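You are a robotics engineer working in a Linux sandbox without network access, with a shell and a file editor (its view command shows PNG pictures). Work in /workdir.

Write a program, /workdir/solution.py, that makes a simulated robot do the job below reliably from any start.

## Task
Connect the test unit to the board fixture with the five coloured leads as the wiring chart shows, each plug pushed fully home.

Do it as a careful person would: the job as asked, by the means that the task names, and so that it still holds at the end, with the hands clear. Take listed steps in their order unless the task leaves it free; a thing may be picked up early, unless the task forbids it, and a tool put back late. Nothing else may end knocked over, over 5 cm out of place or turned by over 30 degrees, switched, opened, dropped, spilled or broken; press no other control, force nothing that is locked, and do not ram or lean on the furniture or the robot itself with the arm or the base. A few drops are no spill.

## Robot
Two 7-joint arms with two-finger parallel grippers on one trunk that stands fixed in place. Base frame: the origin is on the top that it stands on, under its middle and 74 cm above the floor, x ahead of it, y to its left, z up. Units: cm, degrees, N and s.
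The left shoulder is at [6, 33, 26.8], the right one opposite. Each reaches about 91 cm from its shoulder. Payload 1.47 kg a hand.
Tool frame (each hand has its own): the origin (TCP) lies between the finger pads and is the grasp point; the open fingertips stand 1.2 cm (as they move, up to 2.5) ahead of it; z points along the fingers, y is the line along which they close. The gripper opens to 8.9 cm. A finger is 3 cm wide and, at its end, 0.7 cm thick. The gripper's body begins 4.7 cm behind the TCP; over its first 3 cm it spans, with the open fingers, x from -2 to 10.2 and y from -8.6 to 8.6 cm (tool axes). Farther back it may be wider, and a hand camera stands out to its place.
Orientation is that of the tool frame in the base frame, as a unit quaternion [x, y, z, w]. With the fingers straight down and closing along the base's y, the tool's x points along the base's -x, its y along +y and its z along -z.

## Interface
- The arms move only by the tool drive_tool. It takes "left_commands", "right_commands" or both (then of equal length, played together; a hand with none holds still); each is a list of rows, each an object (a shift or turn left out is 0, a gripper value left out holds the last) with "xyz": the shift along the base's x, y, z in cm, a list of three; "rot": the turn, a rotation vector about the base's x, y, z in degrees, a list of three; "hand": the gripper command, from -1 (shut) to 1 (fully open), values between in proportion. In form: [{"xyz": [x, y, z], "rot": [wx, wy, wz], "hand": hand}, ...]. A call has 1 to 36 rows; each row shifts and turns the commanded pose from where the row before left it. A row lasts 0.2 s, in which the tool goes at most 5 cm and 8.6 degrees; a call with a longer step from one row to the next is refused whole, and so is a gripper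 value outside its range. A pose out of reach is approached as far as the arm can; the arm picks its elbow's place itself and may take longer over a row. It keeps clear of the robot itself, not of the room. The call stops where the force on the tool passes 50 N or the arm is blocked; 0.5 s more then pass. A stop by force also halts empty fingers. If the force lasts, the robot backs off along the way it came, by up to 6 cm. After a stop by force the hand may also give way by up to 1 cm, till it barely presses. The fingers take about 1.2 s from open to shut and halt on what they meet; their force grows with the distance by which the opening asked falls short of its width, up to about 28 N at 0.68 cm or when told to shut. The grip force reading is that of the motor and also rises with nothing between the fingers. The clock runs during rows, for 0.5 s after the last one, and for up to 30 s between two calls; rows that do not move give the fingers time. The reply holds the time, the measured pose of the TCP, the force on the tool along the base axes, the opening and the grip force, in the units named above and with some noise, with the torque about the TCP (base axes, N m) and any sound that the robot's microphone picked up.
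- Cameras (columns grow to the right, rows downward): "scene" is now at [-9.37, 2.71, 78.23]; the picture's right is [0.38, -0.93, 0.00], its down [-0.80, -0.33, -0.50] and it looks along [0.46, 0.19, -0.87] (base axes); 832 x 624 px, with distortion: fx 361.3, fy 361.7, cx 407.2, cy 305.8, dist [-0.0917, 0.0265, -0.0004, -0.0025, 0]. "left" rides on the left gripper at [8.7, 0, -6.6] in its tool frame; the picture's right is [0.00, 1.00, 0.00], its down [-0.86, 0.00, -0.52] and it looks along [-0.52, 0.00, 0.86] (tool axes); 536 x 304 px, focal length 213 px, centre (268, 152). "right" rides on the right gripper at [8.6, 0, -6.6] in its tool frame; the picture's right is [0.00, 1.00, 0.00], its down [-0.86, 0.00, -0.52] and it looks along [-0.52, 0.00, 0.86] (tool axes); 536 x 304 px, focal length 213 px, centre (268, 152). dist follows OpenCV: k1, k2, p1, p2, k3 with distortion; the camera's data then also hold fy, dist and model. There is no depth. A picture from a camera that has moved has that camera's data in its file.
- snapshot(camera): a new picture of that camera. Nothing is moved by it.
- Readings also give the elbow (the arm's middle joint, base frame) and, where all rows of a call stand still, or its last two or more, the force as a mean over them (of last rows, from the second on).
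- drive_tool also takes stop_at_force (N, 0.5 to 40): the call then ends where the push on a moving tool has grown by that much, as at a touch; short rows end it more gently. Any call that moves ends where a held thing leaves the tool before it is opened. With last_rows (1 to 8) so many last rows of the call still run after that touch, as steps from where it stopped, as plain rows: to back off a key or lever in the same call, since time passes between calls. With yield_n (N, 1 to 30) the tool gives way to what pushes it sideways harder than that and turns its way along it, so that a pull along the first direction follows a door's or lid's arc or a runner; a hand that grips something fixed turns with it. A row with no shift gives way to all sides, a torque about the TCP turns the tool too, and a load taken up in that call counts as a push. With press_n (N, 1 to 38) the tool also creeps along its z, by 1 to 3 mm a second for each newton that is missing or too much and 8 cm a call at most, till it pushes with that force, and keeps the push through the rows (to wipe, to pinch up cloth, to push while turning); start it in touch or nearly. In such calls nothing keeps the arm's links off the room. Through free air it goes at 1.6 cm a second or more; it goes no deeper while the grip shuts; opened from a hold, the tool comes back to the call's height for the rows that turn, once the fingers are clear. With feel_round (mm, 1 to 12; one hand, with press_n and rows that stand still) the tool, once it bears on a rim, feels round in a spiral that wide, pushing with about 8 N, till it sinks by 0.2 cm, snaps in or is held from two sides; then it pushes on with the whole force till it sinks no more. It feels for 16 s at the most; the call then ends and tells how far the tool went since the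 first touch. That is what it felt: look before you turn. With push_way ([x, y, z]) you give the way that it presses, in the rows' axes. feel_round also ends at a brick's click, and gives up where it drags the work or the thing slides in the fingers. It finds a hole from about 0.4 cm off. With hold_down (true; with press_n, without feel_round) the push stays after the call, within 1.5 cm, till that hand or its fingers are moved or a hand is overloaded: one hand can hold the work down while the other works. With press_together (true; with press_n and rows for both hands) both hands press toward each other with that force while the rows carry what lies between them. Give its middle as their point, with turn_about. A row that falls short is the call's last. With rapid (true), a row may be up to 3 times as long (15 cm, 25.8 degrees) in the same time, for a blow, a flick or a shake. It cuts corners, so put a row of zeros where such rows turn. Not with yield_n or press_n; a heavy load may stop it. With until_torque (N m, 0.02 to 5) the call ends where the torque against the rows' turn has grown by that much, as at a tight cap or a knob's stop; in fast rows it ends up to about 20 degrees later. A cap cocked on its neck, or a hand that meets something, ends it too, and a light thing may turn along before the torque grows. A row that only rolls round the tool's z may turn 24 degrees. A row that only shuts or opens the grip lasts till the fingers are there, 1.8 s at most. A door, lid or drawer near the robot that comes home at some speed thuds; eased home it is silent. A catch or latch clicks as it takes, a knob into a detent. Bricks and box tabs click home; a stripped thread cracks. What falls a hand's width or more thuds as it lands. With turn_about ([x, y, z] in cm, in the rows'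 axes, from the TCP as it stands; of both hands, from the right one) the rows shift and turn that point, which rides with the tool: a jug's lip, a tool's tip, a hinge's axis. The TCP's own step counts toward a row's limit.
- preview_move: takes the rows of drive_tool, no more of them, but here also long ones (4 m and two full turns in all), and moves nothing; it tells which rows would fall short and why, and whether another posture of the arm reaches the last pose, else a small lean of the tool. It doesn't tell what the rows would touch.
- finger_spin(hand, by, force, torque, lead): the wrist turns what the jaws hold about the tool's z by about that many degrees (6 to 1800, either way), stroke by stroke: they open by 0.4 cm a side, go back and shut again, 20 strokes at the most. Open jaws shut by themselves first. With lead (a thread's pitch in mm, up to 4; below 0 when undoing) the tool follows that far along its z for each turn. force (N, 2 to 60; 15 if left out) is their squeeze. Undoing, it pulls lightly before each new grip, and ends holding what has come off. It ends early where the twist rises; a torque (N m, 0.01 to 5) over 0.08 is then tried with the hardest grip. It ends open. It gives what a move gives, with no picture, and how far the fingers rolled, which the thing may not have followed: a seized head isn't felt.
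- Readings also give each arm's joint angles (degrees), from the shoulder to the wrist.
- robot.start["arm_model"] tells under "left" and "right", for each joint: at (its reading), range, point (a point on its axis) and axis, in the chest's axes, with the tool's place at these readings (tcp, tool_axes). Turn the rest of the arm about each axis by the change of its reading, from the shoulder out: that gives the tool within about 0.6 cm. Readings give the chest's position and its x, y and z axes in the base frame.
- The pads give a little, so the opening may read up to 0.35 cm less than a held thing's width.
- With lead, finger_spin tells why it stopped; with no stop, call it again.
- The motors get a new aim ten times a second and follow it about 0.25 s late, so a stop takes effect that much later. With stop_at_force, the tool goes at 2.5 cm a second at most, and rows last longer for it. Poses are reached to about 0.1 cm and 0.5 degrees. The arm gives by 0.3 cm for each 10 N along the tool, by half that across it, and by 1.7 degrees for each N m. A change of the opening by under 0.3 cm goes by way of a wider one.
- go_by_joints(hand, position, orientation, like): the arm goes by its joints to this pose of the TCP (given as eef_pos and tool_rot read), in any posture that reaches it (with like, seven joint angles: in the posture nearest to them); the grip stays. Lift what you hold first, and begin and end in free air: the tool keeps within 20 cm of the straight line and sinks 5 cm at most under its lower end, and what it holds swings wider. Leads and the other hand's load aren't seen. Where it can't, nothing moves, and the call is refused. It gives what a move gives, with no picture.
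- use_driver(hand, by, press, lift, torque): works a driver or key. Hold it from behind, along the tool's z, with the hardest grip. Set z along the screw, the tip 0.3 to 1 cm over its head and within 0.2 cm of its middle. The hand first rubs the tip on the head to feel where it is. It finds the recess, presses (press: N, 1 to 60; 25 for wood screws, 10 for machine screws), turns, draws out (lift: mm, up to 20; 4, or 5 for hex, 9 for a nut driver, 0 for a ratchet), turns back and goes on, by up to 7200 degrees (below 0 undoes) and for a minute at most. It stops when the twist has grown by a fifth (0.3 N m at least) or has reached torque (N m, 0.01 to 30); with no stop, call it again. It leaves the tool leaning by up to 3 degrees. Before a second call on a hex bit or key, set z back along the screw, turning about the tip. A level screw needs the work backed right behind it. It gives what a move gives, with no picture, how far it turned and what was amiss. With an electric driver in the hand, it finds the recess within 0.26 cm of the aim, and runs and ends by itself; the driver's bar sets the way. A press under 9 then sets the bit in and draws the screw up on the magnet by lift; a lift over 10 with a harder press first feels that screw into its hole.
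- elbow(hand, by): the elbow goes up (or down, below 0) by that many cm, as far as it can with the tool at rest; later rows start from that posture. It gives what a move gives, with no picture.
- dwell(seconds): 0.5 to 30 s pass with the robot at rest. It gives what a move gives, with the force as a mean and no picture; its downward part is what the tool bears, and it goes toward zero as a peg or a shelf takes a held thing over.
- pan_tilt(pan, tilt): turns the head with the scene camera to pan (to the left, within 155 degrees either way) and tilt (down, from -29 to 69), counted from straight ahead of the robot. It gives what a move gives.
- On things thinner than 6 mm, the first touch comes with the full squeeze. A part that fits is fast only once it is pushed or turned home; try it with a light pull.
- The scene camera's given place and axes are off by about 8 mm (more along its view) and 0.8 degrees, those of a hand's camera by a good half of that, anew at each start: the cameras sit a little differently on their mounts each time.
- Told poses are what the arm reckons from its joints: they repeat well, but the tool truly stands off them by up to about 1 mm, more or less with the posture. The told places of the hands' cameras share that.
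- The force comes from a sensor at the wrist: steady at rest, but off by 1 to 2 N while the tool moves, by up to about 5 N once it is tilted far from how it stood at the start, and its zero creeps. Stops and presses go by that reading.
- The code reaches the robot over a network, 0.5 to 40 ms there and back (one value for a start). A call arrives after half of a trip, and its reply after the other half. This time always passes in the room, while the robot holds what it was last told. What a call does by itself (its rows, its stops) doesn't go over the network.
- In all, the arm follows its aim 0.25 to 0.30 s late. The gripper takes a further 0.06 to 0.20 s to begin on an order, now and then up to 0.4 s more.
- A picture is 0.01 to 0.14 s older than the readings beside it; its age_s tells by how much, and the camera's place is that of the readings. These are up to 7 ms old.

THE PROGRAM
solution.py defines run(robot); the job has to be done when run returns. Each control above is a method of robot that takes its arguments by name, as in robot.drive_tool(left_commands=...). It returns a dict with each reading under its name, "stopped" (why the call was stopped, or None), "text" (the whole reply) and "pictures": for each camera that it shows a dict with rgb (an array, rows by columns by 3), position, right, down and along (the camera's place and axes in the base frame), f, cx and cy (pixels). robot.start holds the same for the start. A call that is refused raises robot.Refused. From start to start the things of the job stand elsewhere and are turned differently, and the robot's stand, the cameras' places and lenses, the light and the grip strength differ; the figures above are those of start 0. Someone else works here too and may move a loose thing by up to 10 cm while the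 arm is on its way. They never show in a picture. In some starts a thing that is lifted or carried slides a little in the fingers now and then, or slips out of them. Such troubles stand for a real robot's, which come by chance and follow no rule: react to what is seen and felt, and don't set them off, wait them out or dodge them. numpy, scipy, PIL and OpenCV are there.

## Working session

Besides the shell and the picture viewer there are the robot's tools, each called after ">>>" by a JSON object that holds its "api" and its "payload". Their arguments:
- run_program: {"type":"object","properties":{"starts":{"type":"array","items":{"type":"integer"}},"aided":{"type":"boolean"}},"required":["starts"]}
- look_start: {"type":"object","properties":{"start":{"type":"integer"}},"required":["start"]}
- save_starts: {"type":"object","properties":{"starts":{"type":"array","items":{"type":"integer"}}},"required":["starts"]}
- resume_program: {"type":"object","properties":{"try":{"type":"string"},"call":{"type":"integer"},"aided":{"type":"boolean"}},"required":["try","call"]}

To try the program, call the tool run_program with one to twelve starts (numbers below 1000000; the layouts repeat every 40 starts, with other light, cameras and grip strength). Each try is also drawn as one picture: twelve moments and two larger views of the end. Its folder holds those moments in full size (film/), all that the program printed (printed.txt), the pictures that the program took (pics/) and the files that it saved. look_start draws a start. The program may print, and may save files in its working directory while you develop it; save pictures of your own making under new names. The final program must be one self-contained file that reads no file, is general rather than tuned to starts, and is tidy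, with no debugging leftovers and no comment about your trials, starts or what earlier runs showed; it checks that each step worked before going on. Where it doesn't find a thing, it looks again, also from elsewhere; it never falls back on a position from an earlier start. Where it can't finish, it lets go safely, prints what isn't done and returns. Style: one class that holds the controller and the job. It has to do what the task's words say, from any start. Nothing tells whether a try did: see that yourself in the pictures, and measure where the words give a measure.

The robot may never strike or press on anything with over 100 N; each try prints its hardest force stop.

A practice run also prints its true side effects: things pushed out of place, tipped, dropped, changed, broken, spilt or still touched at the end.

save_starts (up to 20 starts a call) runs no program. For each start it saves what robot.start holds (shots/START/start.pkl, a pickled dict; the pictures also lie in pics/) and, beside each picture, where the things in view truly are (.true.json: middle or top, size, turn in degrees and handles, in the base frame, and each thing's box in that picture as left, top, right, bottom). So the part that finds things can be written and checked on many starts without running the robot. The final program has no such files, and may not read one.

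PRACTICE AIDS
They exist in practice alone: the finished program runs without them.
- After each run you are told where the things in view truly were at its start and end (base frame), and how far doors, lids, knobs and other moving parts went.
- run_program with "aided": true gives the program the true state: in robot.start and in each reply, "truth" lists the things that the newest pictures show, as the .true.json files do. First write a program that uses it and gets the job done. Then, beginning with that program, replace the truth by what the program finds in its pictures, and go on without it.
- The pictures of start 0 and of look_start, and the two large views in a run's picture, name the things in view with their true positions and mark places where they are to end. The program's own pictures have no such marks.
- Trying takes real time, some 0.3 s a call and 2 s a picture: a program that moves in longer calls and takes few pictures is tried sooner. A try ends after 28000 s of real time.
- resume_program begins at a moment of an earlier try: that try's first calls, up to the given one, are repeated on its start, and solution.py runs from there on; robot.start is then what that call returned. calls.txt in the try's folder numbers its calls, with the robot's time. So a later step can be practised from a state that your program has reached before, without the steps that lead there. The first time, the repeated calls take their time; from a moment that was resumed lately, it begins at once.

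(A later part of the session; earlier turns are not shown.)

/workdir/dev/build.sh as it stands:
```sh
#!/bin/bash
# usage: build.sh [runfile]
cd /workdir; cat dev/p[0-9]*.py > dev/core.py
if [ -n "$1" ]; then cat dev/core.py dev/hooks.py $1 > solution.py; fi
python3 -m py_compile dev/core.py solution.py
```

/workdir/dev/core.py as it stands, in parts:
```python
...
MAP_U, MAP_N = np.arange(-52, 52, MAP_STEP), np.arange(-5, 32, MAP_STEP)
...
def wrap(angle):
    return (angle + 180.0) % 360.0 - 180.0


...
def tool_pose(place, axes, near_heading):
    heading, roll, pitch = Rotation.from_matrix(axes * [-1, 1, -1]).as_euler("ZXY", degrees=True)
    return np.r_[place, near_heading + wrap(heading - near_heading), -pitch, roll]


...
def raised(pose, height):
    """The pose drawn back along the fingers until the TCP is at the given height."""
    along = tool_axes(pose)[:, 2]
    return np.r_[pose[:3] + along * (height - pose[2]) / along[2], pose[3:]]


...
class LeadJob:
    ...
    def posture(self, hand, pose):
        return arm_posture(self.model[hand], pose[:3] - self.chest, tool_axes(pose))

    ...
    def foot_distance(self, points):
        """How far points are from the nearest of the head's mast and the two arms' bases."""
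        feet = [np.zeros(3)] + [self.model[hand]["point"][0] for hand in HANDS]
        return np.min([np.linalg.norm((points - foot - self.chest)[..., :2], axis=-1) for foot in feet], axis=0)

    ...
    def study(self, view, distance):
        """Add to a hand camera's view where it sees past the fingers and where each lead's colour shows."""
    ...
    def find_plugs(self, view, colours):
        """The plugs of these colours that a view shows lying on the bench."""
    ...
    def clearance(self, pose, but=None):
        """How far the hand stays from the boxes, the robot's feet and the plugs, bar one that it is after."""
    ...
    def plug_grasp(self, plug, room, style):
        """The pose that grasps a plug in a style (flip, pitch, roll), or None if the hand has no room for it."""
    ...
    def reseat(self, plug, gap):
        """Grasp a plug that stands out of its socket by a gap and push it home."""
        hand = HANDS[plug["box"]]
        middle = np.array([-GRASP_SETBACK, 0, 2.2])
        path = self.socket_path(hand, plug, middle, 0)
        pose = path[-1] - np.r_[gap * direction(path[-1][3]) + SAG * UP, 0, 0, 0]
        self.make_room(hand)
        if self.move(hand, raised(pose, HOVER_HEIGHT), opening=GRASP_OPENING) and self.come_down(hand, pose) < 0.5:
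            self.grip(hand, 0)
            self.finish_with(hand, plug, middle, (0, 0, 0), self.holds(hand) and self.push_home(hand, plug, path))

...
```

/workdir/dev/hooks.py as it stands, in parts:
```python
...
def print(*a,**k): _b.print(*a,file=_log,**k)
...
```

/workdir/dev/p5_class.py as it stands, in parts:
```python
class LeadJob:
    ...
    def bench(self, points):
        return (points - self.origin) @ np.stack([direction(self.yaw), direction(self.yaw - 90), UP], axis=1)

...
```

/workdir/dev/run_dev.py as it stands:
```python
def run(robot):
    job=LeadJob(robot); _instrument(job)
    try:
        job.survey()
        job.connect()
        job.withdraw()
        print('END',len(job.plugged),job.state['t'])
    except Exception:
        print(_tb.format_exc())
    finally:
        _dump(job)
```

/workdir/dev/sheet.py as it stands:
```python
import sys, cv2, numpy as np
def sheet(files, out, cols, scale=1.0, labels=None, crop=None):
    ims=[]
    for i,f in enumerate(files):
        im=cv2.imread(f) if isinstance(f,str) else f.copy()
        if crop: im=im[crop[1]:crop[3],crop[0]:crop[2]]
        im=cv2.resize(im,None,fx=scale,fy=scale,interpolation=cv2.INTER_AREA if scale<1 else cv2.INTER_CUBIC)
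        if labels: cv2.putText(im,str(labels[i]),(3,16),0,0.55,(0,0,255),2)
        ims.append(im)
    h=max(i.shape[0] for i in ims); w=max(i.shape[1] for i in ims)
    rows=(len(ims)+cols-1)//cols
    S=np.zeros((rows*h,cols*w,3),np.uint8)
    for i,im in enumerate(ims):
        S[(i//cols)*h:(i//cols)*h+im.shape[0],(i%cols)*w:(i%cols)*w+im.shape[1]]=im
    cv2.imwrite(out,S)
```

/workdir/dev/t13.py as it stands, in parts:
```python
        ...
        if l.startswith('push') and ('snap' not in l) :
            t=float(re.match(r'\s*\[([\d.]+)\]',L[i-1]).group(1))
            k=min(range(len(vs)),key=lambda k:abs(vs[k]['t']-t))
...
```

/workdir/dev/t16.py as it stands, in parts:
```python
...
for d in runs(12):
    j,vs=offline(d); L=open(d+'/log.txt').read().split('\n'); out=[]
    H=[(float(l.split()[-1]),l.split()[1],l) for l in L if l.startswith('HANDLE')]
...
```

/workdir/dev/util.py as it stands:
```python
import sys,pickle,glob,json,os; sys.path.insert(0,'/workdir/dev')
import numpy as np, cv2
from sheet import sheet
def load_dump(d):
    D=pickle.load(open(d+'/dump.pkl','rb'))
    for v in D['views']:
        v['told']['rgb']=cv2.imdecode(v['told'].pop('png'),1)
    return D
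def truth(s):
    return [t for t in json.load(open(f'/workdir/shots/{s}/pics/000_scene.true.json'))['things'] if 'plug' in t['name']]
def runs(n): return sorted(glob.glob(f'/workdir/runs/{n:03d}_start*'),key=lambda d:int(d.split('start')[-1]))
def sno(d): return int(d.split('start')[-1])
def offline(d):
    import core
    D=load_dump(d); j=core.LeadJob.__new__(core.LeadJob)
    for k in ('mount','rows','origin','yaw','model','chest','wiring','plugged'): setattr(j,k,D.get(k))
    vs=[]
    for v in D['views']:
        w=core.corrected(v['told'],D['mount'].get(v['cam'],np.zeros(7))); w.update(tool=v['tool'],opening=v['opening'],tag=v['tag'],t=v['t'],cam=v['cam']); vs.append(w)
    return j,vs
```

>>> {"api": "run_program", "payload": {"starts": [1,2,3,5,8,9,11,14]}}

```text
start 1: the program ran to its end; ended at 1118 s after 746 calls; force stops 0; side effects: wj red lead a on the floor; wj red lead b on the floor; picture: runs/013_start1/film.png
truly, at the start (base frame, cm): yellow test lead middle [47.6, 9.2, 0.3]; yellow plug middle [29.4, -5.0, 0.7], turned 71.0 degrees; yellow plug middle [65.0, 24.9, 0.7], turned 61.0 degrees; red test lead middle [40.6, 6.3, 0.4]; red plug middle [20.6, -7.2, 0.7], turned -10.0 degrees; red plug middle [60.6, 19.7, 0.7], turned 77.0 degrees; green test lead middle [42.8, 34.4, 0.3]; green plug middle [25.6, 17.5, 0.7], turned 14.0 degrees; green plug middle [60.6, 50.7, 0.7], turned -16.0 degrees; black test lead middle [35.7, 21.8, 0.3]; black plug middle [15.0, 9.2, 0.7], turned -9.0 degrees; black plug middle [55.7, 35.2, 0.7], turned 55.0 degrees; blue test lead middle [42.9, 29.3, 0.5]; blue plug middle [27.4, 11.5, 0.7], turned -85.0 degrees; blue plug middle [54.4, 50.3, 0.7], turned 50.0 degrees; wiring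 chart middle [50.4, 79.0, 13.3], turned 32.0 degrees
truly, at the end (base frame, cm): yellow test lead middle [42.1, 18.4, 2.0]; yellow plug middle [26.4, 19.6, 4.0], turned -72.0 degrees; yellow plug middle [41.4, 34.5, 4.0], turned 92.0 degrees; red test lead middle [39.3, -15.1, -73.4]; green test lead middle [66.2, 42.5, 1.0]; green plug middle [46.7, 39.9, 4.0], turned 28.0 degrees; green plug middle [81.4, 59.7, 0.7], turned -30.0 degrees; black test lead middle [41.4, 19.9, 2.2]; black plug middle [23.7, 16.9, 4.0], turned -155.0 degrees; black plug middle [44.1, 37.3, 4.0], turned -142.0 degrees; blue test lead middle [47.0, 25.1, 1.8]; blue plug middle [29.1, 22.3, 4.0], turned -124.0 degrees; blue plug middle [49.5, 42.6, 4.0], turned -111.0 degrees

start 2: the program ran to its end; ended at 519 s after 280 calls; force stops 0; side effects: none; picture: runs/013_start2/film.png
truly, at the start (base frame, cm): yellow test lead middle [44.8, 26.6, 0.3]; yellow plug middle [24.0, 14.2, 0.7], turned 30.0 degrees; yellow plug middle [65.5, 39.2, 0.7], turned -45.0 degrees; red test lead middle [34.6, 6.1, 0.4]; red plug middle [18.7, -11.8, 0.7], turned -9.0 degrees; red plug middle [53.0, 21.7, 0.7], turned -178.0 degrees; green test lead middle [38.7, 9.3, 0.3]; green plug middle [24.6, -10.3, 0.7], turned 70.0 degrees; green plug middle [53.2, 28.7, 0.7], turned 65.0 degrees; black test lead middle [33.3, 11.9, 0.3]; black plug middle [18.1, -7.0, 0.7], turned -73.0 degrees; black plug middle [47.8, 31.3, 0.7], turned 55.0 degrees; blue test lead middle [33.8, 23.4, 0.3]; blue plug middle [18.4, 4.8, 0.7], turned 1.0 degrees; blue plug middle [49.2, 42.1, 0.7], turned 58.0 degrees; wiring chart middle [40.9, 74.2, 13.3], turned 34.0 degrees
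truly, at the end (base frame, cm): yellow test lead middle [34.6, 11.9, 1.9]; yellow plug middle [19.3, 12.5, 4.0], turned -125.0 degrees; yellow plug middle [34.3, 27.5, 4.0], turned 163.0 degrees; red test lead middle [31.0, 8.2, 1.8]; red plug middle [13.9, 7.1, 4.0], turned -18.0 degrees; red plug middle [31.6, 24.8, 4.0], turned 30.0 degrees; green test lead middle [40.7, 17.0, 1.9]; green plug middle [24.7, 17.9, 4.0], turned -118.0 degrees; green plug middle [39.7, 32.8, 4.0], turned 28.0 degrees; black test lead middle [34.5, 12.5, 1.9]; black plug middle [16.6, 9.8, 4.0], turned 153.0 degrees; black plug middle [37.0, 30.2, 4.0], turned 43.0 degrees; blue test lead middle [39.7, 18.0, 1.7]; blue plug middle [22.0, 15.2, 4.0], turned -155.0 degrees; blue plug middle [42.4, 35.6, 4.0], turned -132.0 degrees

start 3: the program ran to its end; ended at 468 s after 246 calls; force stops 1, the hardest at 50 N; side effects: none; picture: runs/013_start3/film.png
truly, at the start (base frame, cm): yellow test lead middle [42.6, 2.2, 0.3]; yellow plug middle [26.2, -15.6, 0.7], turned 93.0 degrees; yellow plug middle [58.9, 20.1, 0.7], turned 26.0 degrees; red test lead middle [32.8, -0.5, 0.3]; red plug middle [19.7, -20.5, 0.7], turned 139.0 degrees; red plug middle [47.5, 18.5, 0.7], turned 43.0 degrees; green test lead middle [41.2, 9.9, 0.4]; green plug middle [26.3, -9.0, 0.7], turned 51.0 degrees; green plug middle [56.0, 28.8, 0.7], turned 94.0 degrees; black test lead middle [23.8, 7.3, 0.3]; black plug middle [6.6, -9.7, 0.7], turned 26.0 degrees; black plug middle [41.0, 24.4, 0.7], turned 50.0 degrees; blue test lead middle [29.2, 14.7, 0.3]; blue plug middle [11.7, -2.1, 0.7], turned 16.0 degrees; blue plug middle [46.6, 31.5, 0.7], turned 47.0 degrees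; wiring chart middle [44.0, 70.7, 13.3], turned 35.0 degrees
truly, at the end (base frame, cm): yellow test lead middle [35.2, 11.4, 2.0]; yellow plug middle [19.3, 12.5, 4.0], turned -42.0 degrees; yellow plug middle [34.3, 27.5, 4.0], turned 86.0 degrees; red test lead middle [30.7, 8.0, 1.9]; red plug middle [13.9, 7.1, 4.0], turned 6.0 degrees; red plug middle [31.7, 24.7, 4.0], turned 52.0 degrees; green test lead middle [41.5, 18.2, 1.9]; green plug middle [24.7, 17.9, 4.0], turned 129.0 degrees; green plug middle [39.7, 32.9, 4.0], turned -164.0 degrees; black test lead middle [34.4, 12.4, 2.0]; black plug middle [16.6, 9.8, 4.0], turned -63.0 degrees; black plug middle [37.0, 30.2, 4.0], turned -151.0 degrees; blue test lead middle [39.6, 17.8, 1.8]; blue plug middle [22.0, 15.2, 4.0], turned -170.0 degrees; blue plug middle [42.4, 35.5, 4.0], turned -166.0 degrees

start 5: the program ran to its end; ended at 784 s after 389 calls; force stops 0; side effects: none; picture: runs/013_start5/film.png
truly, at the start (base frame, cm): yellow test lead middle [46.7, 7.7, 0.3]; yellow plug middle [30.3, -10.0, 0.7], turned 90.0 degrees; yellow plug middle [63.1, 25.5, 0.7], turned 31.0 degrees; red test lead middle [39.9, 6.9, 0.3]; red plug middle [22.8, -10.2, 0.7], turned 40.0 degrees; red plug middle [57.1, 23.9, 0.7], turned 5.0 degrees; green test lead middle [39.7, 17.2, 0.3]; green plug middle [24.0, -1.2, 0.7], turned 37.0 degrees; green plug middle [55.4, 35.6, 0.7], turned 48.0 degrees; black test lead middle [22.7, 7.3, 0.4]; black plug middle [9.6, -13.0, 0.7], turned 167.0 degrees; black plug middle [34.8, 28.3, 0.7], turned 63.0 degrees; blue test lead middle [31.1, 21.6, 0.3]; blue plug middle [13.6, 4.9, 0.7], turned 11.0 degrees; blue plug middle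 [48.4, 38.5, 0.7], turned 10.0 degrees
truly, at the end (base frame, cm): yellow test lead middle [35.7, 15.4, 2.9]; yellow plug middle [19.3, 12.5, 4.0], turned -112.0 degrees; yellow plug middle [34.4, 27.4, 4.0], turned 12.0 degrees; red test lead middle [31.8, 14.9, 3.1]; red plug middle [14.0, 7.1, 4.0], turned 59.0 degrees; red plug middle [31.7, 24.8, 4.0], turned -131.0 degrees; green test lead middle [41.5, 18.3, 1.6]; green plug middle [24.7, 17.9, 4.0], turned 100.0 degrees; green plug middle [39.7, 32.9, 4.0], turned -18.0 degrees; black test lead middle [32.6, 17.9, 2.4]; black plug middle [16.6, 9.8, 4.0], turned 25.0 degrees; black plug middle [37.0, 30.2, 4.0], turned -117.0 degrees; blue test lead middle [40.3, 19.5, 2.3]; blue plug middle [22.0, 15.2, 4.0], turned -158.0 degrees; blue plug middle [42.4, 35.5, 4.0], turned 125.0 degrees

start 8: the program ran to its end; ended at 1078 s after 749 calls; force stops 0; side effects: none; picture: runs/013_start8/film.png
truly, at the start (base frame, cm): yellow test lead middle [54.4, 15.0, 0.3]; yellow plug middle [36.7, -1.5, 0.7], turned 86.0 degrees; yellow plug middle [72.1, 31.5, 0.7], turned 26.0 degrees; red test lead middle [41.7, 8.5, 0.3]; red plug middle [26.4, -10.3, 0.7], turned 46.0 degrees; red plug middle [57.1, 27.2, 0.7], turned 11.0 degrees; green test lead middle [49.7, 25.2, 0.3]; green plug middle [32.7, 8.0, 0.7], turned 33.0 degrees; green plug middle [66.7, 42.4, 0.7], turned 44.0 degrees; black test lead middle [33.6, 15.4, 0.4]; black plug middle [22.0, -5.8, 0.7], turned 1.0 degrees; black plug middle [44.2, 37.1, 0.7], turned 62.0 degrees; blue test lead middle [41.0, 30.0, 0.3]; blue plug middle [25.1, 11.9, 0.7], turned 25.0 degrees; blue plug middle [57.9, 47.2,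 0.7], turned 26.0 degrees; wiring chart middle [48.6, 77.9, 13.3], turned 37.0 degrees
truly, at the end (base frame, cm): yellow test lead middle [42.0, 18.3, 2.0]; yellow plug middle [26.4, 19.6, 4.0], turned -135.0 degrees; yellow plug middle [41.4, 34.5, 4.0], turned 104.0 degrees; red test lead middle [37.8, 15.0, 1.9]; red plug middle [21.0, 14.2, 4.0], turned 77.0 degrees; red plug middle [38.7, 31.9, 4.0], turned -87.0 degrees; green test lead middle [48.3, 24.7, 1.8]; green plug middle [31.8, 24.9, 4.0], turned -142.0 degrees; green plug middle [46.9, 39.8, 4.0], turned -165.0 degrees; black test lead middle [22.7, -4.4, 1.0]; black plug middle [10.4, -24.5, 0.7], turned 148.0 degrees; black plug middle [23.7, 16.9, 4.0], turned 73.0 degrees; blue test lead middle [46.6, 24.8, 1.8]; blue plug middle [29.1, 22.3, 4.0], turned -133.0 degrees; blue plug middle [49.4, 42.6, 4.0], turned 96.0 degrees

start 9: the program ran to its end; ended at 790 s after 448 calls; force stops 0; side effects: none; picture: runs/013_start9/film.png
truly, at the start (base frame, cm): yellow test lead middle [45.4, 23.0, 0.3]; yellow plug middle [28.2, 6.0, 0.7], turned 90.0 degrees; yellow plug middle [62.6, 40.1, 0.7], turned 24.0 degrees; red test lead middle [33.2, 3.8, 0.3]; red plug middle [15.0, -12.0, 0.7], turned -37.0 degrees; red plug middle [51.6, 19.6, 0.7], turned 41.0 degrees; green test lead middle [42.7, 9.3, 0.3]; green plug middle [29.3, -10.9, 0.7], turned 37.0 degrees; green plug middle [56.2, 29.4, 0.7], turned 137.0 degrees; black test lead middle [33.0, 17.7, 0.4]; black plug middle [19.5, -2.3, 0.7], turned 59.0 degrees; black plug middle [45.7, 38.3, 0.7], turned 67.0 degrees; blue test lead middle [33.9, 21.6, 0.3]; blue plug middle [16.4, 4.8, 0.7],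 turned -10.0 degrees; blue plug middle [51.4, 38.3, 0.7], turned 25.0 degrees; wiring chart middle [36.5, 62.0, 13.3], turned 33.0 degrees
truly, at the end (base frame, cm): yellow test lead middle [35.9, 12.3, 1.6]; yellow plug middle [19.3, 12.5, 4.0], turned -154.0 degrees; yellow plug middle [34.3, 27.5, 4.0], turned 18.0 degrees; red test lead middle [31.5, 9.5, 1.8]; red plug middle [14.0, 7.1, 4.0], turned 65.0 degrees; red plug middle [31.6, 24.8, 4.0], turned 19.0 degrees; green test lead middle [41.0, 17.3, 2.0]; green plug middle [24.7, 17.9, 4.0], turned -113.0 degrees; green plug middle [39.7, 32.9, 4.0], turned 52.0 degrees; black test lead middle [32.3, 12.7, 2.3]; black plug middle [37.0, 30.2, 4.0], turned -135.0 degrees; black plug middle [16.6, 9.8, 4.0], turned 53.0 degrees; blue test lead middle [36.2, 17.2, 1.9]; blue plug middle [22.0, 15.2, 4.0], turned -137.0 degrees; blue plug middle [42.4, 35.5, 4.0], turned 45.0 degrees; wiring chart middle [36.5, 62.0, 13.3], turned 33.0 degrees

start 11: the program ran to its end; ended at 430 s after 234 calls; force stops 0; side effects: none; picture: runs/013_start11/film.png
truly, at the start (base frame, cm): yellow test lead middle [48.3, 7.8, 0.3]; yellow plug middle [31.5, -9.6, 0.7], turned 89.0 degrees; yellow plug middle [65.1, 25.2, 0.7], turned 29.0 degrees; red test lead middle [38.9, 6.8, 0.3]; red plug middle [19.9, -7.4, 0.7], turned 22.0 degrees; red plug middle [56.4, 23.4, 0.7], turned 18.0 degrees; green test lead middle [40.7, 15.4, 0.3]; green plug middle [25.6, -3.5, 0.7], turned -44.0 degrees; green plug middle [56.4, 33.8, 0.7], turned 48.0 degrees; black test lead middle [29.7, 4.5, 0.3]; black plug middle [16.7, -15.8, 0.7], turned 59.0 degrees; black plug middle [42.9, 24.8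, 0.7], turned 58.0 degrees; blue test lead middle [33.9, 22.7, 0.3]; blue plug middle [19.1, 3.6, 0.7], turned 25.0 degrees; blue plug middle [48.7, 41.9, 0.7], turned 55.0 degrees; wiring chart middle [32.0, 62.8, 13.3], turned 18.0 degrees
truly, at the end (base frame, cm): yellow test lead middle [34.9, 11.2, 2.1]; yellow plug middle [19.3, 12.5, 4.0], turned -18.0 degrees; yellow plug middle [34.3, 27.5, 4.0], turned 92.0 degrees; red test lead middle [30.8, 8.1, 1.9]; red plug middle [13.9, 7.1, 4.0], turned -14.0 degrees; red plug middle [31.6, 24.8, 4.0], turned -135.0 degrees; green test lead middle [40.9, 17.3, 1.9]; green plug middle [24.7, 17.9, 4.0], turned -132.0 degrees; green plug middle [39.7, 32.9, 4.0], turned -171.0 degrees; black test lead middle [34.2, 12.1, 2.0]; black plug middle [16.6, 9.8, 4.0], turned 26.0 degrees; black plug middle [37.1, 30.1, 4.0], turned 28.0 degrees; blue test lead middle [39.6, 17.8, 1.8]; blue plug middle [22.0, 15.2, 4.0], turned -147.0 degrees; blue plug middle [42.4, 35.5, 4.0], turned 173.0 degrees

start 14: the program ran to its end; ended at 481 s after 258 calls; force stops 0; side effects: none; picture: runs/013_start14/film.png
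truly, at the start (base frame, cm): yellow test lead middle [49.9, 11.7, 0.3]; yellow plug middle [31.8, -4.2, 0.7], turned 84.0 degrees; yellow plug middle [68.1, 27.7, 0.7], turned 25.0 degrees; red test lead middle [36.2, 4.3, 0.3]; red plug middle [18.5, -12.2, 0.7], turned 38.0 degrees; red plug middle [54.1, 20.7, 0.7], turned 3.0 degrees; green test lead middle [44.2, 21.3, 0.3]; green plug middle [27.2, 4.1, 0.7], turned 28.0 degrees; green plug middle [59.7, 39.7, 0.7], turned 50.0 degrees; black test lead middle [29.9, 9.8, 0.3]; black plug middle [12.5, -7.0, 0.7], turned -37.0 degrees; black plug middle [47.0, 27.0, 0.7], turned -162.0 degrees; blue test lead middle [35.7, 19.7, 0.3]; blue plug middle [19.1, 2.1, 0.7], turned 19.0 degrees; blue plug middle [52.3, 37.3, 0.7], turned 46.0 degrees; wiring chart middle [31.5, 65.4, 13.3], turned 24.0 degrees
truly, at the end (base frame, cm): yellow test lead middle [34.1, 10.7, 2.1]; yellow plug middle [19.3, 12.5, 4.0], turned 59.0 degrees; yellow plug middle [34.3, 27.5, 4.0], turned 69.0 degrees; red test lead middle [31.5, 8.7, 2.2]; red plug middle [14.0, 7.1, 4.0], turned -16.0 degrees; red plug middle [31.6, 24.8, 4.0], turned 40.0 degrees; green test lead middle [40.9, 17.3, 1.9]; green plug middle [24.7, 17.9, 4.0], turned -150.0 degrees; green plug middle [39.7, 32.9, 4.0], turned 56.0 degrees; black test lead middle [34.5, 12.5, 1.9]; black plug middle [16.6, 9.8, 4.0], turned -101.0 degrees; black plug middle [37.0, 30.1, 4.0], turned -49.0 degrees; blue test lead middle [39.5, 17.6, 1.8]; blue plug middle [22.0, 15.2, 4.0], turned -138.0 degrees; blue plug middle [42.4, 35.5, 4.0], turned 137.0 degrees
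```

```bash
cd /workdir; cat > dev/sl.py <<'E'
# sl.py run [starts..] : compact log
import sys,re,glob
run=int(sys.argv[1]); want=sys.argv[2:]
for d in sorted(glob.glob(f'/workdir/runs/{run:03d}_start*'),key=lambda d:int(d.split('start')[-1])):
    s=d.split('start')[-1]
    if want and s not in want: continue
    out=[];t=0;last=None
    for l in open(d+'/log.txt').read().split('\n'):
        m=re.match(r'\s*\[([\d.]+)\]',l)
        sq=lambda x:re.sub(r'\s+',' ',x).replace('[ ','[').replace(' ]',']')
        if m:
            t=float(m.group(1))
            for k in ('passed its limit','blocked','left the tool','pop','thud'):
                if k in l: out.append(f' !{k}@{t:.0f}')
            continue
        w=l.split()
        if not w or w[0] in('STOCK','rock'): continue
        if w[0]=='HANDLE': out.append(f"\n{t:.0f} H {w[1]}{w[2]} "+sq(' '.join(w[3:-1])).replace('(0, 0, 0)','').replace('right','R').replace('left','L'))
        elif w[0]=='closeup':
            if float(w[-2])<.8 or float(w[-1])>.05: out.append(f' cu{w[-2]}/{w[-1]}')
        elif w[0]=='push': out.append(' snap' if w[3]=='snap' else ' NO'+sq(l[l.index('['):l.index(']')+1]))
        elif w[0]=='PULL': out.append(f"\n{t:.0f} "+re.sub(r' (0\.6|2\.5|4\.)\]',']',sq(l)))
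        elif w[0]=='seated':
            if float(w[3])>.25 and float(w[4])>.3 or .3<float(w[4])<.72: out.append(' '+l)
        elif w[0] in('chart','END') or l.startswith('Trace') : out.append('\n'+l)
        else: out.append(' '+sq(l))
    txt=''.join(out); L=txt.split('\n')
    if not want:
        n=sum(bool(re.fullmatch(r'\d+ H \w+ \[[^]]*\] [RL] (\([^)]*\))? ?snap',x)) for x in L)
        L=[x for x in L if not re.fullmatch(r'\d+ H \w+ \[[^]]*\] [RL] (\([^)]*\))? ?snap',x) and not x.startswith('chart')]+[f'({n} plain)']
    print('==',s,'\n'.join(x[:200] for x in L[:32]))
E
python3 dev/sl.py 13 1 8; python3 dev/sl.py 13 | awk '/^==/{p=($2!=1&&$2!=8)} p'; grep -h '^chart' runs/013*/log.txt | cut -c40-
```

```text
== 1 
chart ((0, 2, 4, 3, 1), (0, 1, 3, 4, 2)) [0.54 0.86]
48 PULL green 0 [-14.3 2.2] left [26. 3.4] [41.6 13.]
80 H green0 [2.5 3.9] R (0, 0, -13) !left the tool@90 caught 0.0 0.0
103 PULL green 0 [2.5 3.7] left [16.3 7.3] [27.2 22.6]
150 PULL black 0 [-22.4 2.1] right [-9.4 6.5] [5.6 22.6] !thud@172
211 PULL blue 0 [-4.4 18.7] left [23.6 10.9] [30.8 10.6]
263 H blue1 [33.1 -2.4] L  snap
334 H green1 [18.7 14.6] L  NO[-0.08 0.3 0.18] rocked True -0.4
400 H black0 [-6.5 15.3] R  snap
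467 H blue0 [-1.1 21.] R  snap
534 H black1 [21. 12.2] L  cu0.74/0.71
576 PULL black 1 [21. 12.2] left [-1.2 18.] [-13.6 15.4]
634 H black1 [4.4 17.9] L  snap
704 H yellow1 [19.1 24.9] L  snap
772 H yellow0 [-27.1 23.7] R  snap
END 7 1118.3
== 8 
chart ((0, 2, 4, 3, 1), (0, 1, 3, 4, 2)) [0.45 0.96]
51 PULL black 1 [12.1 1.2] left [-1.3 6.7] [-35.2 19.]
104 H blue0 [-18.6 5.7] R (0, 0, -13) snap
166 H green0 [-16. 14.] R  snap
226 H black0 [-22. 12.3] R  snap
290 H blue1 [30.5 4.1] L  snap
355 H red1 [14.3 17.7] L  snap
419 H yellow0 [-20. 23.4] R  snap
486 H green1 [33.6 13.7] L  snap
552 H yellow1 [24.4 24.7] L  NO[0.04 0.07 0.14] rocked True -3.7
619 H red0 [-33.2 22.2] R  snap seated black 0 -0.01 0.71
END 9 1078.2
== 2 
48 PULL yellow 0 [-7.7 3.5] left [5.4 7.5] [20. 21.4]
115 H blue1 [28.3 2.3] L (0, 0, 13) NO[-0.01 0.24 0.24] rocked True -0.8
191 H black1 [23.9 11.5] L  cu0.76/0.02
196 H black1 [23.8 11.3] L  cu0.78/0.0 snap
430 H red0 [-33.2 17.9] R (0, 14, 0)
442 H red0 [-33.1 17.9] L  put down at [-23.8 18.8 3.]
END 10 518.8
(8 plain)
== 3 
167 PULL red 0 [-29.3 23.7] right [-24.3 23.1] [-22. 15.4]
231 H black1 [11.1 8.2] L  snap !passed its limit@260
END 10 467.6
(9 plain)
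== 5 
49 H blue1 [26.2 3.4] L (0, 0, 13) put down at [21.7 15.2 3.]
86 PULL blue 0 [-22.3 2.5] left [5.7 6.7] [21.2 22.6]
120 PULL black 1 [9.5 1.3] left [2.9 6.4] [-8.8 22.6]
189 PULL yellow 1 [27.5 23.] left [17.9 23.4] [9.2 10.6]
224 PULL yellow 1 [19.4 14.5] left [11.1 11.6] [0.8 11.8]
258 PULL red 1 [16.8 10.3] left [14.7 14.7] [12.8 20.2]
403 H green0 [-22.1 15.8] R  cu0.75/0.0 snap
492 H black1 [2.1 15.8] L 
519 PULL black 1 [2.1 16.1] left [6.4 12.3] [14. 11.8]
622 H black1 [2.5 15.6] L  cu0.68/0.34 NO[-0.29 1.28 0.5] put down at [9.8 14. 3.3]
690 H black1 [13. 10.6] L  NO[0.01 0.23 0.62] rocked True 16.7
END 10 783.7
(8 plain)
== 9 
50 PULL black 1 [24.1 1.7] left [2.6 8.] [-37.6 20.2]
297 PULL yellow 1 [27.2 13.7] left [13.1 15.5] [5.6 11.8]
351 H yellow1 [21.2 12.9] L  NO[0.11 0.29 0.16] rocked True -3.2
414 H black0 [-14.6 16.1] R (0, 0, -8) snap seated black 0 0.05 0.68
472 H red1 [14.7 19.2] L  NO[0.03 0.17 0.13] rocked True -3.0
592 H red0 [-34. 18.4] R (0, 14, 0)
604 H red0 [-33.9 18.5] L  put down at [-23.8 18.8 2.9]
677 H black1 [-48.6 4.9] L (180, 0, 0) put down at [17.7 20.2 2.7]
739 H black1 [16.5 19.3] L  NO[0.04 0.74 0.53] rocked True 14.2
END 10 789.8
(6 plain)
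== 11 
83 H black1 [12.6 9.3] L  NO[0.05 0.12 0.19] rocked True -3.9
END 10 429.9
(9 plain)
== 14 
390 H red0 [-33. 18.] R (0, 14, 0)
402 H red0 [-33. 18.] L  put down at [-23.9 18.8 2.9]
END 10 481.4
(10 plain)
) [0.54 0.86]
) [0.55 0.91]
) [0.53 0.88]
) [0.58 0.89]
) [0.51 0.84]
) [0.52 0.92]
) [0.45 0.96]
) [0.5  0.81]
```

```bash
cd /workdir/dev; python3 - <<'E'
from util import *
j,vs=offline('/workdir/runs/013_start1')
ts=[v for v in vs if v['tag']=='take_stock' and v['t']<215 and v['tool'][0][2]>23.5 and abs(abs(j.bench(v['tool'][0])[0])-21)<1]
rows=[]
for a,b in zip(ts[0::2],ts[1::2]): rows+=[b['rgb'][:230,:,::-1],a['rgb'][:230,:,::-1]]
sheet(rows,'/workdir/view/a.png',2,1.4,labels=[f"{v['t']:.0f}" for v in ts])
E
grep -A6 -m2 'NO' ../runs/013_start9/log.txt | grep -v '^  \[' | head; grep -A6 'push black 1 NO' ../runs/013_start11/log.txt | cut -c1-200; grep -B3 -A2 'passed its limit' ../runs/013_start3/log.txt | cut -c1-250
```

```text
push yellow 1 NO [0.11 0.29 0.16] 1.29 376.9
rocked True -3.2
--
push red 1 NO [0.03 0.17 0.13] 1.29 498.9
rocked True -3.0
STOCK 6 [('green', 25, 15, 0.88, (0, 0, 0)), ('green', -22, 25, 0.81, (0, 0, 0)), ('red', -34, 18, 0.9, (0, 14, 0)), ('black', -49, 5, 0.85, (0, 0, -18))]
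push black 1 NO [0.05 0.12 0.19] 1.29 105.4
rocked True -3.9
  [108.3] l ->[12.52  2.16  6.55] h-0 e[ 0.    0.   -0.02] F[0.24, -0.2, 0.11] o2.21 q[ 10 -12  -4 162   3  27 -43]   
  [109.4] l ->[12.48  7.31 16.95] h-0 e[-0.49  0.49 -0.05] F[0.0, -0.1, 0.2] o2.21 q[ 11 -19   0 146   2  50 -36]   
  [111.0] l ->[21.   18.55 24.04] h0 e[ 0.04 -0.04  0.04] F[0.0, -0.2, 0.3] o8.88 q[ 10   5   0 109   0  66 -35]   
  [113.7] r ->[-21.01  18.68  24.1 ] h-0 e[ 0.12 -0.13  0.1 ] F[-0.2, 0.0, 0.0] o8.88 q[ 72 -28 -15 140  -8  67 107]   
STOCK 2 [('blue', 29, 1, 0.87, (0, 0, 0)), ('green', -19, 17, 0.85, (0, 0, 0)), ('green', 29, 12, 0.86, (0, 0, 0)), ('red', 21, 20, 0.89, (0, 0, 0)), ('red', -25, 16, 0.86, (0, 0, 0)), ('black', -29, 
  [250.1] l ->[12.54  4.54  6.48] h-0 e[-0.01  0.04 -0.02] F[-0.6, -0.3, 0.7] o1.33 q[  7  -7   2 156   0  31 -36]   
push black 1 snap [-0.02 -0.21 -0.1 ] 1.28 257.8
  [259.3] l ->[12.5   1.78  6.4 ] h-0 e[ 0.   -0.01  0.  ] F[-0.01, -0.62, 0.59] o2.19 q[  7 -13  -2 163   5  26 -45]   
  [260.2] l ->[12.51  1.8   7.39] h-0 e[-4.35  4.42 -9.61] F[-0.1, -0.3, 0.4] o2.19 q[  7 -15  -2 163   5  28 -45] NOT-ARRIVED stopped in row 2 (left hand): the force on the tool passed its limit at 50 N (the readings 
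  [262.1] l ->[21.02 18.49 23.96] h-0 e[ 0.01  0.02 -0.04] F[-0.4, -0.5, 0.6] o8.87 q[  8   5   2 109   0  66 -35]   
  [264.2] r ->[-20.98  18.5   23.97] h-0 e[ 0.02  0.01 -0.03] F[0.0, 0.6, 0.0] o8.87 q[ 67 -28 -11 141  -5  67 105]   
```

View /workdir/view/a.png

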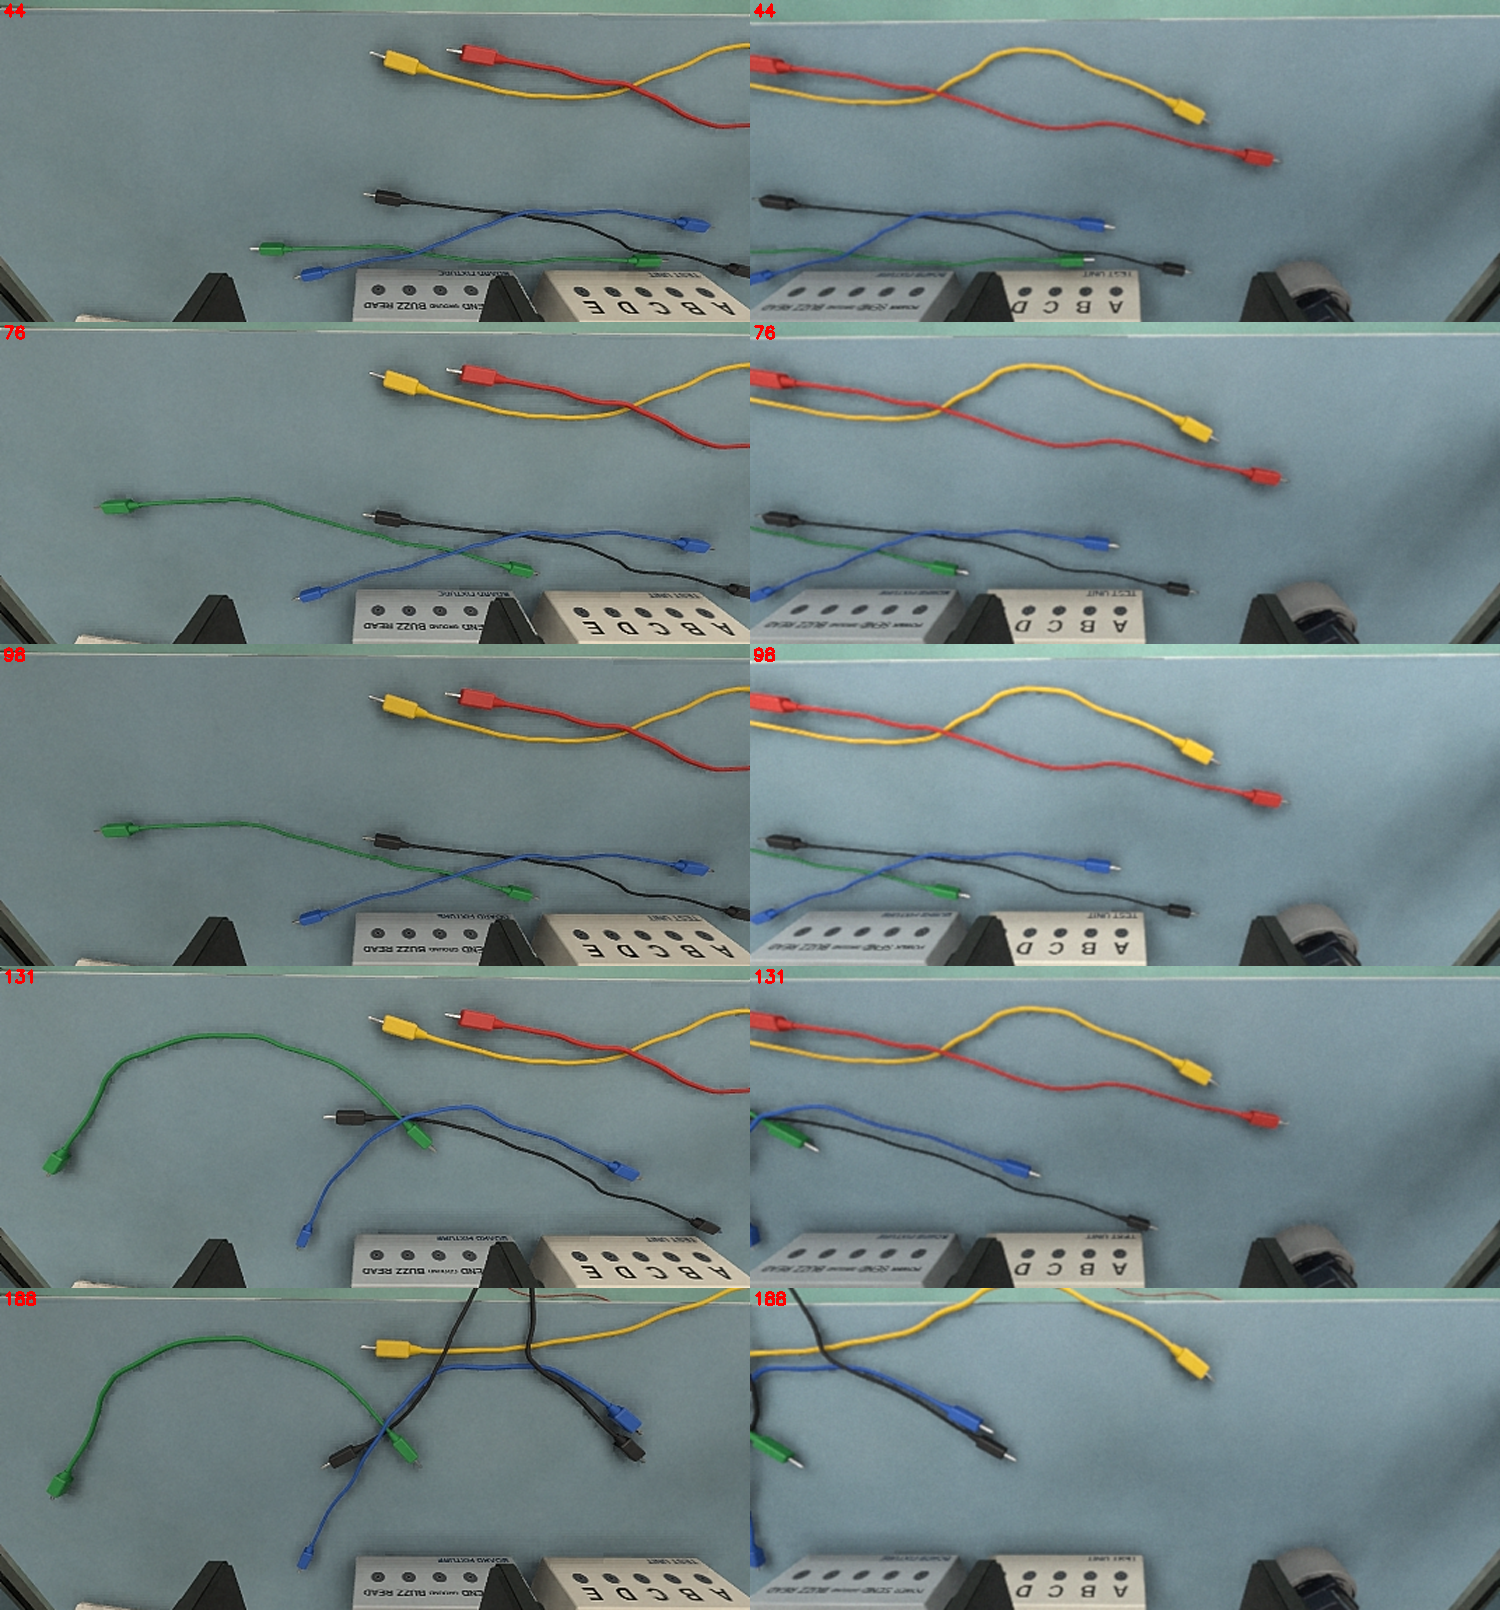

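```bash
cd /workdir/dev; grep -h -A9 'push black 1 NO' ../runs/013_start9/log.txt | cut -c1-150; grep -h -A3 'NO \[' ../runs/013_start{1,2}/log.txt | cut -c1-150; python3 - <<'E'
from util import *
from core import *
for d in runs(13):
    j,vs=offline(d)
    print(sno(d),[tool_pose(*v['tool'],0)[4:].round(1).tolist() for v in vs if v['tag']=='push_home'])
E
grep -n "snap\|rot" ../runs/013_start11/calls.txt | head -8 | cut -c1-300
```

```text
push black 1 NO [0.04 0.74 0.53] 1.29 764.6
  rock -4.1 [12.59  2.93  6.65] [11.4, -16.9, -7.2] [-0.61, -0.37, 0.13] None
  rock -1.1 [12.59  3.08  6.5 ] [10.4, -17.2, -6.6] [-0.55, -0.33, 0.16] None
  rock 2.3 [12.59  2.94  6.28] [9.6, -13.2, -6.6] [-0.37, -0.21, 0.09] None
  rock 4.9 [12.61  3.06  6.11] [10.6, -15.6, -7.5] [-0.49, -0.3, 0.13] None
  rock 7.6 [12.56  3.11  5.96] [11.8, -14.1, -8.9] [-0.46, -0.4, 0.06] None
  rock 10.9 [12.57  3.06  5.73] [9.9, -13.8, -8.4] [-0.45, -0.28, 0.11] None
rocked True 14.2
  [774.8] l ->[12.59  2.7   5.51] h0 e[ 0.   -0.01  0.  ] F[0.32, 0.21, -0.13] o2.21 q[ -2   0  12 148 -11  44 -25]   
  [776.3] l ->[12.61  7.6  17.13] h1 e[-0.31  0.26  0.13] F[0.4, 0.4, -0.4] o2.21 q[  1  -6  14 132  -6  68 -26]   
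push green 1 NO [-0.08  0.3   0.18] 1.28 357.8
  rock -3.3 [16.19  2.44  6.52] [13.4, -12.9, -6.3] [-0.35, -0.33, 0.0] None
rocked True -0.4
  [362.1] l ->[16.23  2.17  6.32] h-1 e[ 0.01 -0.01 -0.01] F[0.15, -0.34, -0.02] o2.2 q[ -3   7  -6 140   1  32 -55]   
--
push blue 1 NO [-0.01  0.24  0.24] 1.33 139.4
  rock -3.6 [20.09  2.25  6.62] [10.7, -12.5, -6.9] [-0.4, -0.3, 0.04] None
rocked True -0.8
  [143.5] l ->[20.06  2.22  6.48] h-0 e[ 0.01 -0.01 -0.01] F[0.32, -0.17, -0.31] o2.2 q[ 19  -1 -22 150   0  31 -48]   
1 [[-5.2, -0.4]]
2 [[-5.2, -0.0]]
3 []
5 [[-0.5, -0.8], [-9.0, 1.1]]
8 [[-5.7, 0.3]]
9 [[-5.3, 0.8], [-4.7, 0.0], [-5.6, 0.4]]
11 [[-5.4, -0.0]]
14 []
2:2 5.1 s snapshot
7:7 14.0 s snapshot
9:9 15.9 s snapshot
11:11 18.3 s snapshot
13:13 21.1 s snapshot
15:15 23.4 s snapshot
18:18 26.1 s snapshot
20:20 28.1 s snapshot
```

```bash
cd /workdir/dev; grep -A7 'HANDLE red 0 \[-33' ../runs/013_start14/log.txt | cut -c1-170 | head -12;  cat > ed.py <<'E'
def sub(f,a,b,cnt=1):
    s=open(f).read(); assert a in s,(f,a); open(f,'w').write(s.replace(a,b,cnt))
def between(f,a,b,new):
    s=open(f).read(); i=s.index(a); j=s.index(b,i) if b else len(s); open(f,'w').write(s[:i]+new+s[j:])
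E
python3 - <<'E'
from util import *
from core import *
for s in (14,2):
    j,vs=offline(f'/workdir/runs/013_start{s}')
    v=[v for v in vs if v['tag']=='hover' and v['cam']=='right' and j.bench(v['tool'][0])[0]<-26 and v['t']>380][0]
    j.study(v,20); p=j.find_plugs(v,['red'])[0]; j.plugged=set(); j.loose=[]
    print(j.bench(p['at']),wrap(p['heading']-j.yaw),j.foot_distance(p['at']))
    room=np.full((len(MAP_N),len(MAP_U)),9.)
    for st in ((0,0,0),(0,14,0)):
        pose=j.plug_grasp(dict(p,box=0),room,st); print(st,pose is not None and (j.clearance(pose),j.posture('right',pose),j.posture('right',raised(pose,16))))
E
```

```text
HANDLE red 0 [-33.  18.] right (0, 14, 0) 389.9
  [393.5] r ->[-29.66  18.35  12.02] h84 e[-0.02 -0.1   0.02] F[-0.18, 0.68, -0.46] o2.16 q[ 74 -24 -19 157  -4  60  20]   
closeup red [-33.04  18.01   0.65] 175 0.89 0.0
  [395.2] r ->[-28.41  18.51  17.06] h84 e[ 0.05 -0.02  0.06] F[-0.4, 0.2, 0.2] o2.2 q[ 73 -27 -17 150  -4  70  20]   
  [398.4] r ->[-20.85  18.46  23.96] h0 e[ 0.07  0.13 -0.04] F[-0.4, 0.4, -0.1] o8.88 q[ 55 -26  -1 140   0  66  99]   
  [399.9] l ->[20.99 18.53 23.99] h-0 e[ 0.01 -0.03 -0.01] F[0.0, 0.0, 0.3] o8.88 q[  6   5   4 109   0  66 -34]   
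  [402.5] r ->[-27.07  41.93  27.99] h0 e[-0.1  -0.   -0.01] F[-0.2, 0.5, 0.1] o8.88 q[ 43 -34 -25 136 -14  76  70]   
HANDLE red 0 [-33.  18.] left (0, 0, 0) 402.5
  [406.3] l ->[-32.42  18.05  12.05] h85 e[0.01 0.02 0.05] F[0.11, -0.43, -0.33] o2.24 q[ 35  13  43 124 -12  47 126]   
closeup red [-33.11  17.96   0.65] 175 0.9 0.0
  [408.2] l ->[-32.56  18.01   4.83] h86 e[-0.02 -0.04  0.06] F[0.0, -0.2, 0.1] o2.24 q[ 40  23  37 126 -22  38 133]   
  [411.0] l ->[-32.53  17.95   2.86] h85 e[-0.05  0.02 -0.11] F[-0.1, 0.1, 0.1] o2.24 q[ 42  25  34 126 -25  35 135]   
[-33.03951975  18.00937387   0.65      ] 175.34826433027638 21.633952818718686
(0, 0, 0) (np.float64(8.987012533514918), None, None)
(0, 14, 0) (np.float64(9.352413433894935), array([ 57.30328686, -10.17499877,   0.        , 165.36833607,
         6.50296348,  38.38997502,  11.29867211]), array([ 54.72974254, -25.33526633,   0.        , 151.17592743,
         3.70734156,  67.76772998,  12.49047174]))
[-33.09269234  17.90122349   0.65      ] 179.67118260254136 21.5326867835264
(0, 0, 0) (np.float64(8.946933167657908), None, None)
(0, 14, 0) (np.float64(9.128907530410968), array([ 58.26665225,  -9.92613153,   0.        , 165.11995797,
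         5.21154503,  38.55318181,   9.06069293]), array([ 56.2112046 , -24.92057762,   0.        , 150.86457273,
         2.98156223,  67.82133934,  10.01231338]))
```

```bash
cd /workdir && ls dev && wc -l dev/p*.py && cat build.sh && cat dev/run_dev.py && cat dev/ed.py
```

```text
__pycache__
ba0.py
build.sh
core.py
ed.py
exp2.py
exp_head.py
geo.py
hooks.py
p1_base.py
p2_leads.py
p3_chart.py
p5_class.py
p6_see.py
p7_plan.py
p8_act.py
pv.py
run_dev.py
run_survey.py
sheet.py
sl.py
sl.sh
t1.py
t10.py
t11.py
t12.py
t13.py
t14.py
t15.py
t16.py
t2.py
t3.py
t4.py
t5.py
t6.py
t7.py
t8.py
t9.py
util.py
  257 dev/p1_base.py
  194 dev/p2_leads.py
  103 dev/p3_chart.py
  251 dev/p5_class.py
  141 dev/p6_see.py
  126 dev/p7_plan.py
  304 dev/p8_act.py
    6 dev/pv.py
 1382 totalcat: build.sh: No such file or directory
```

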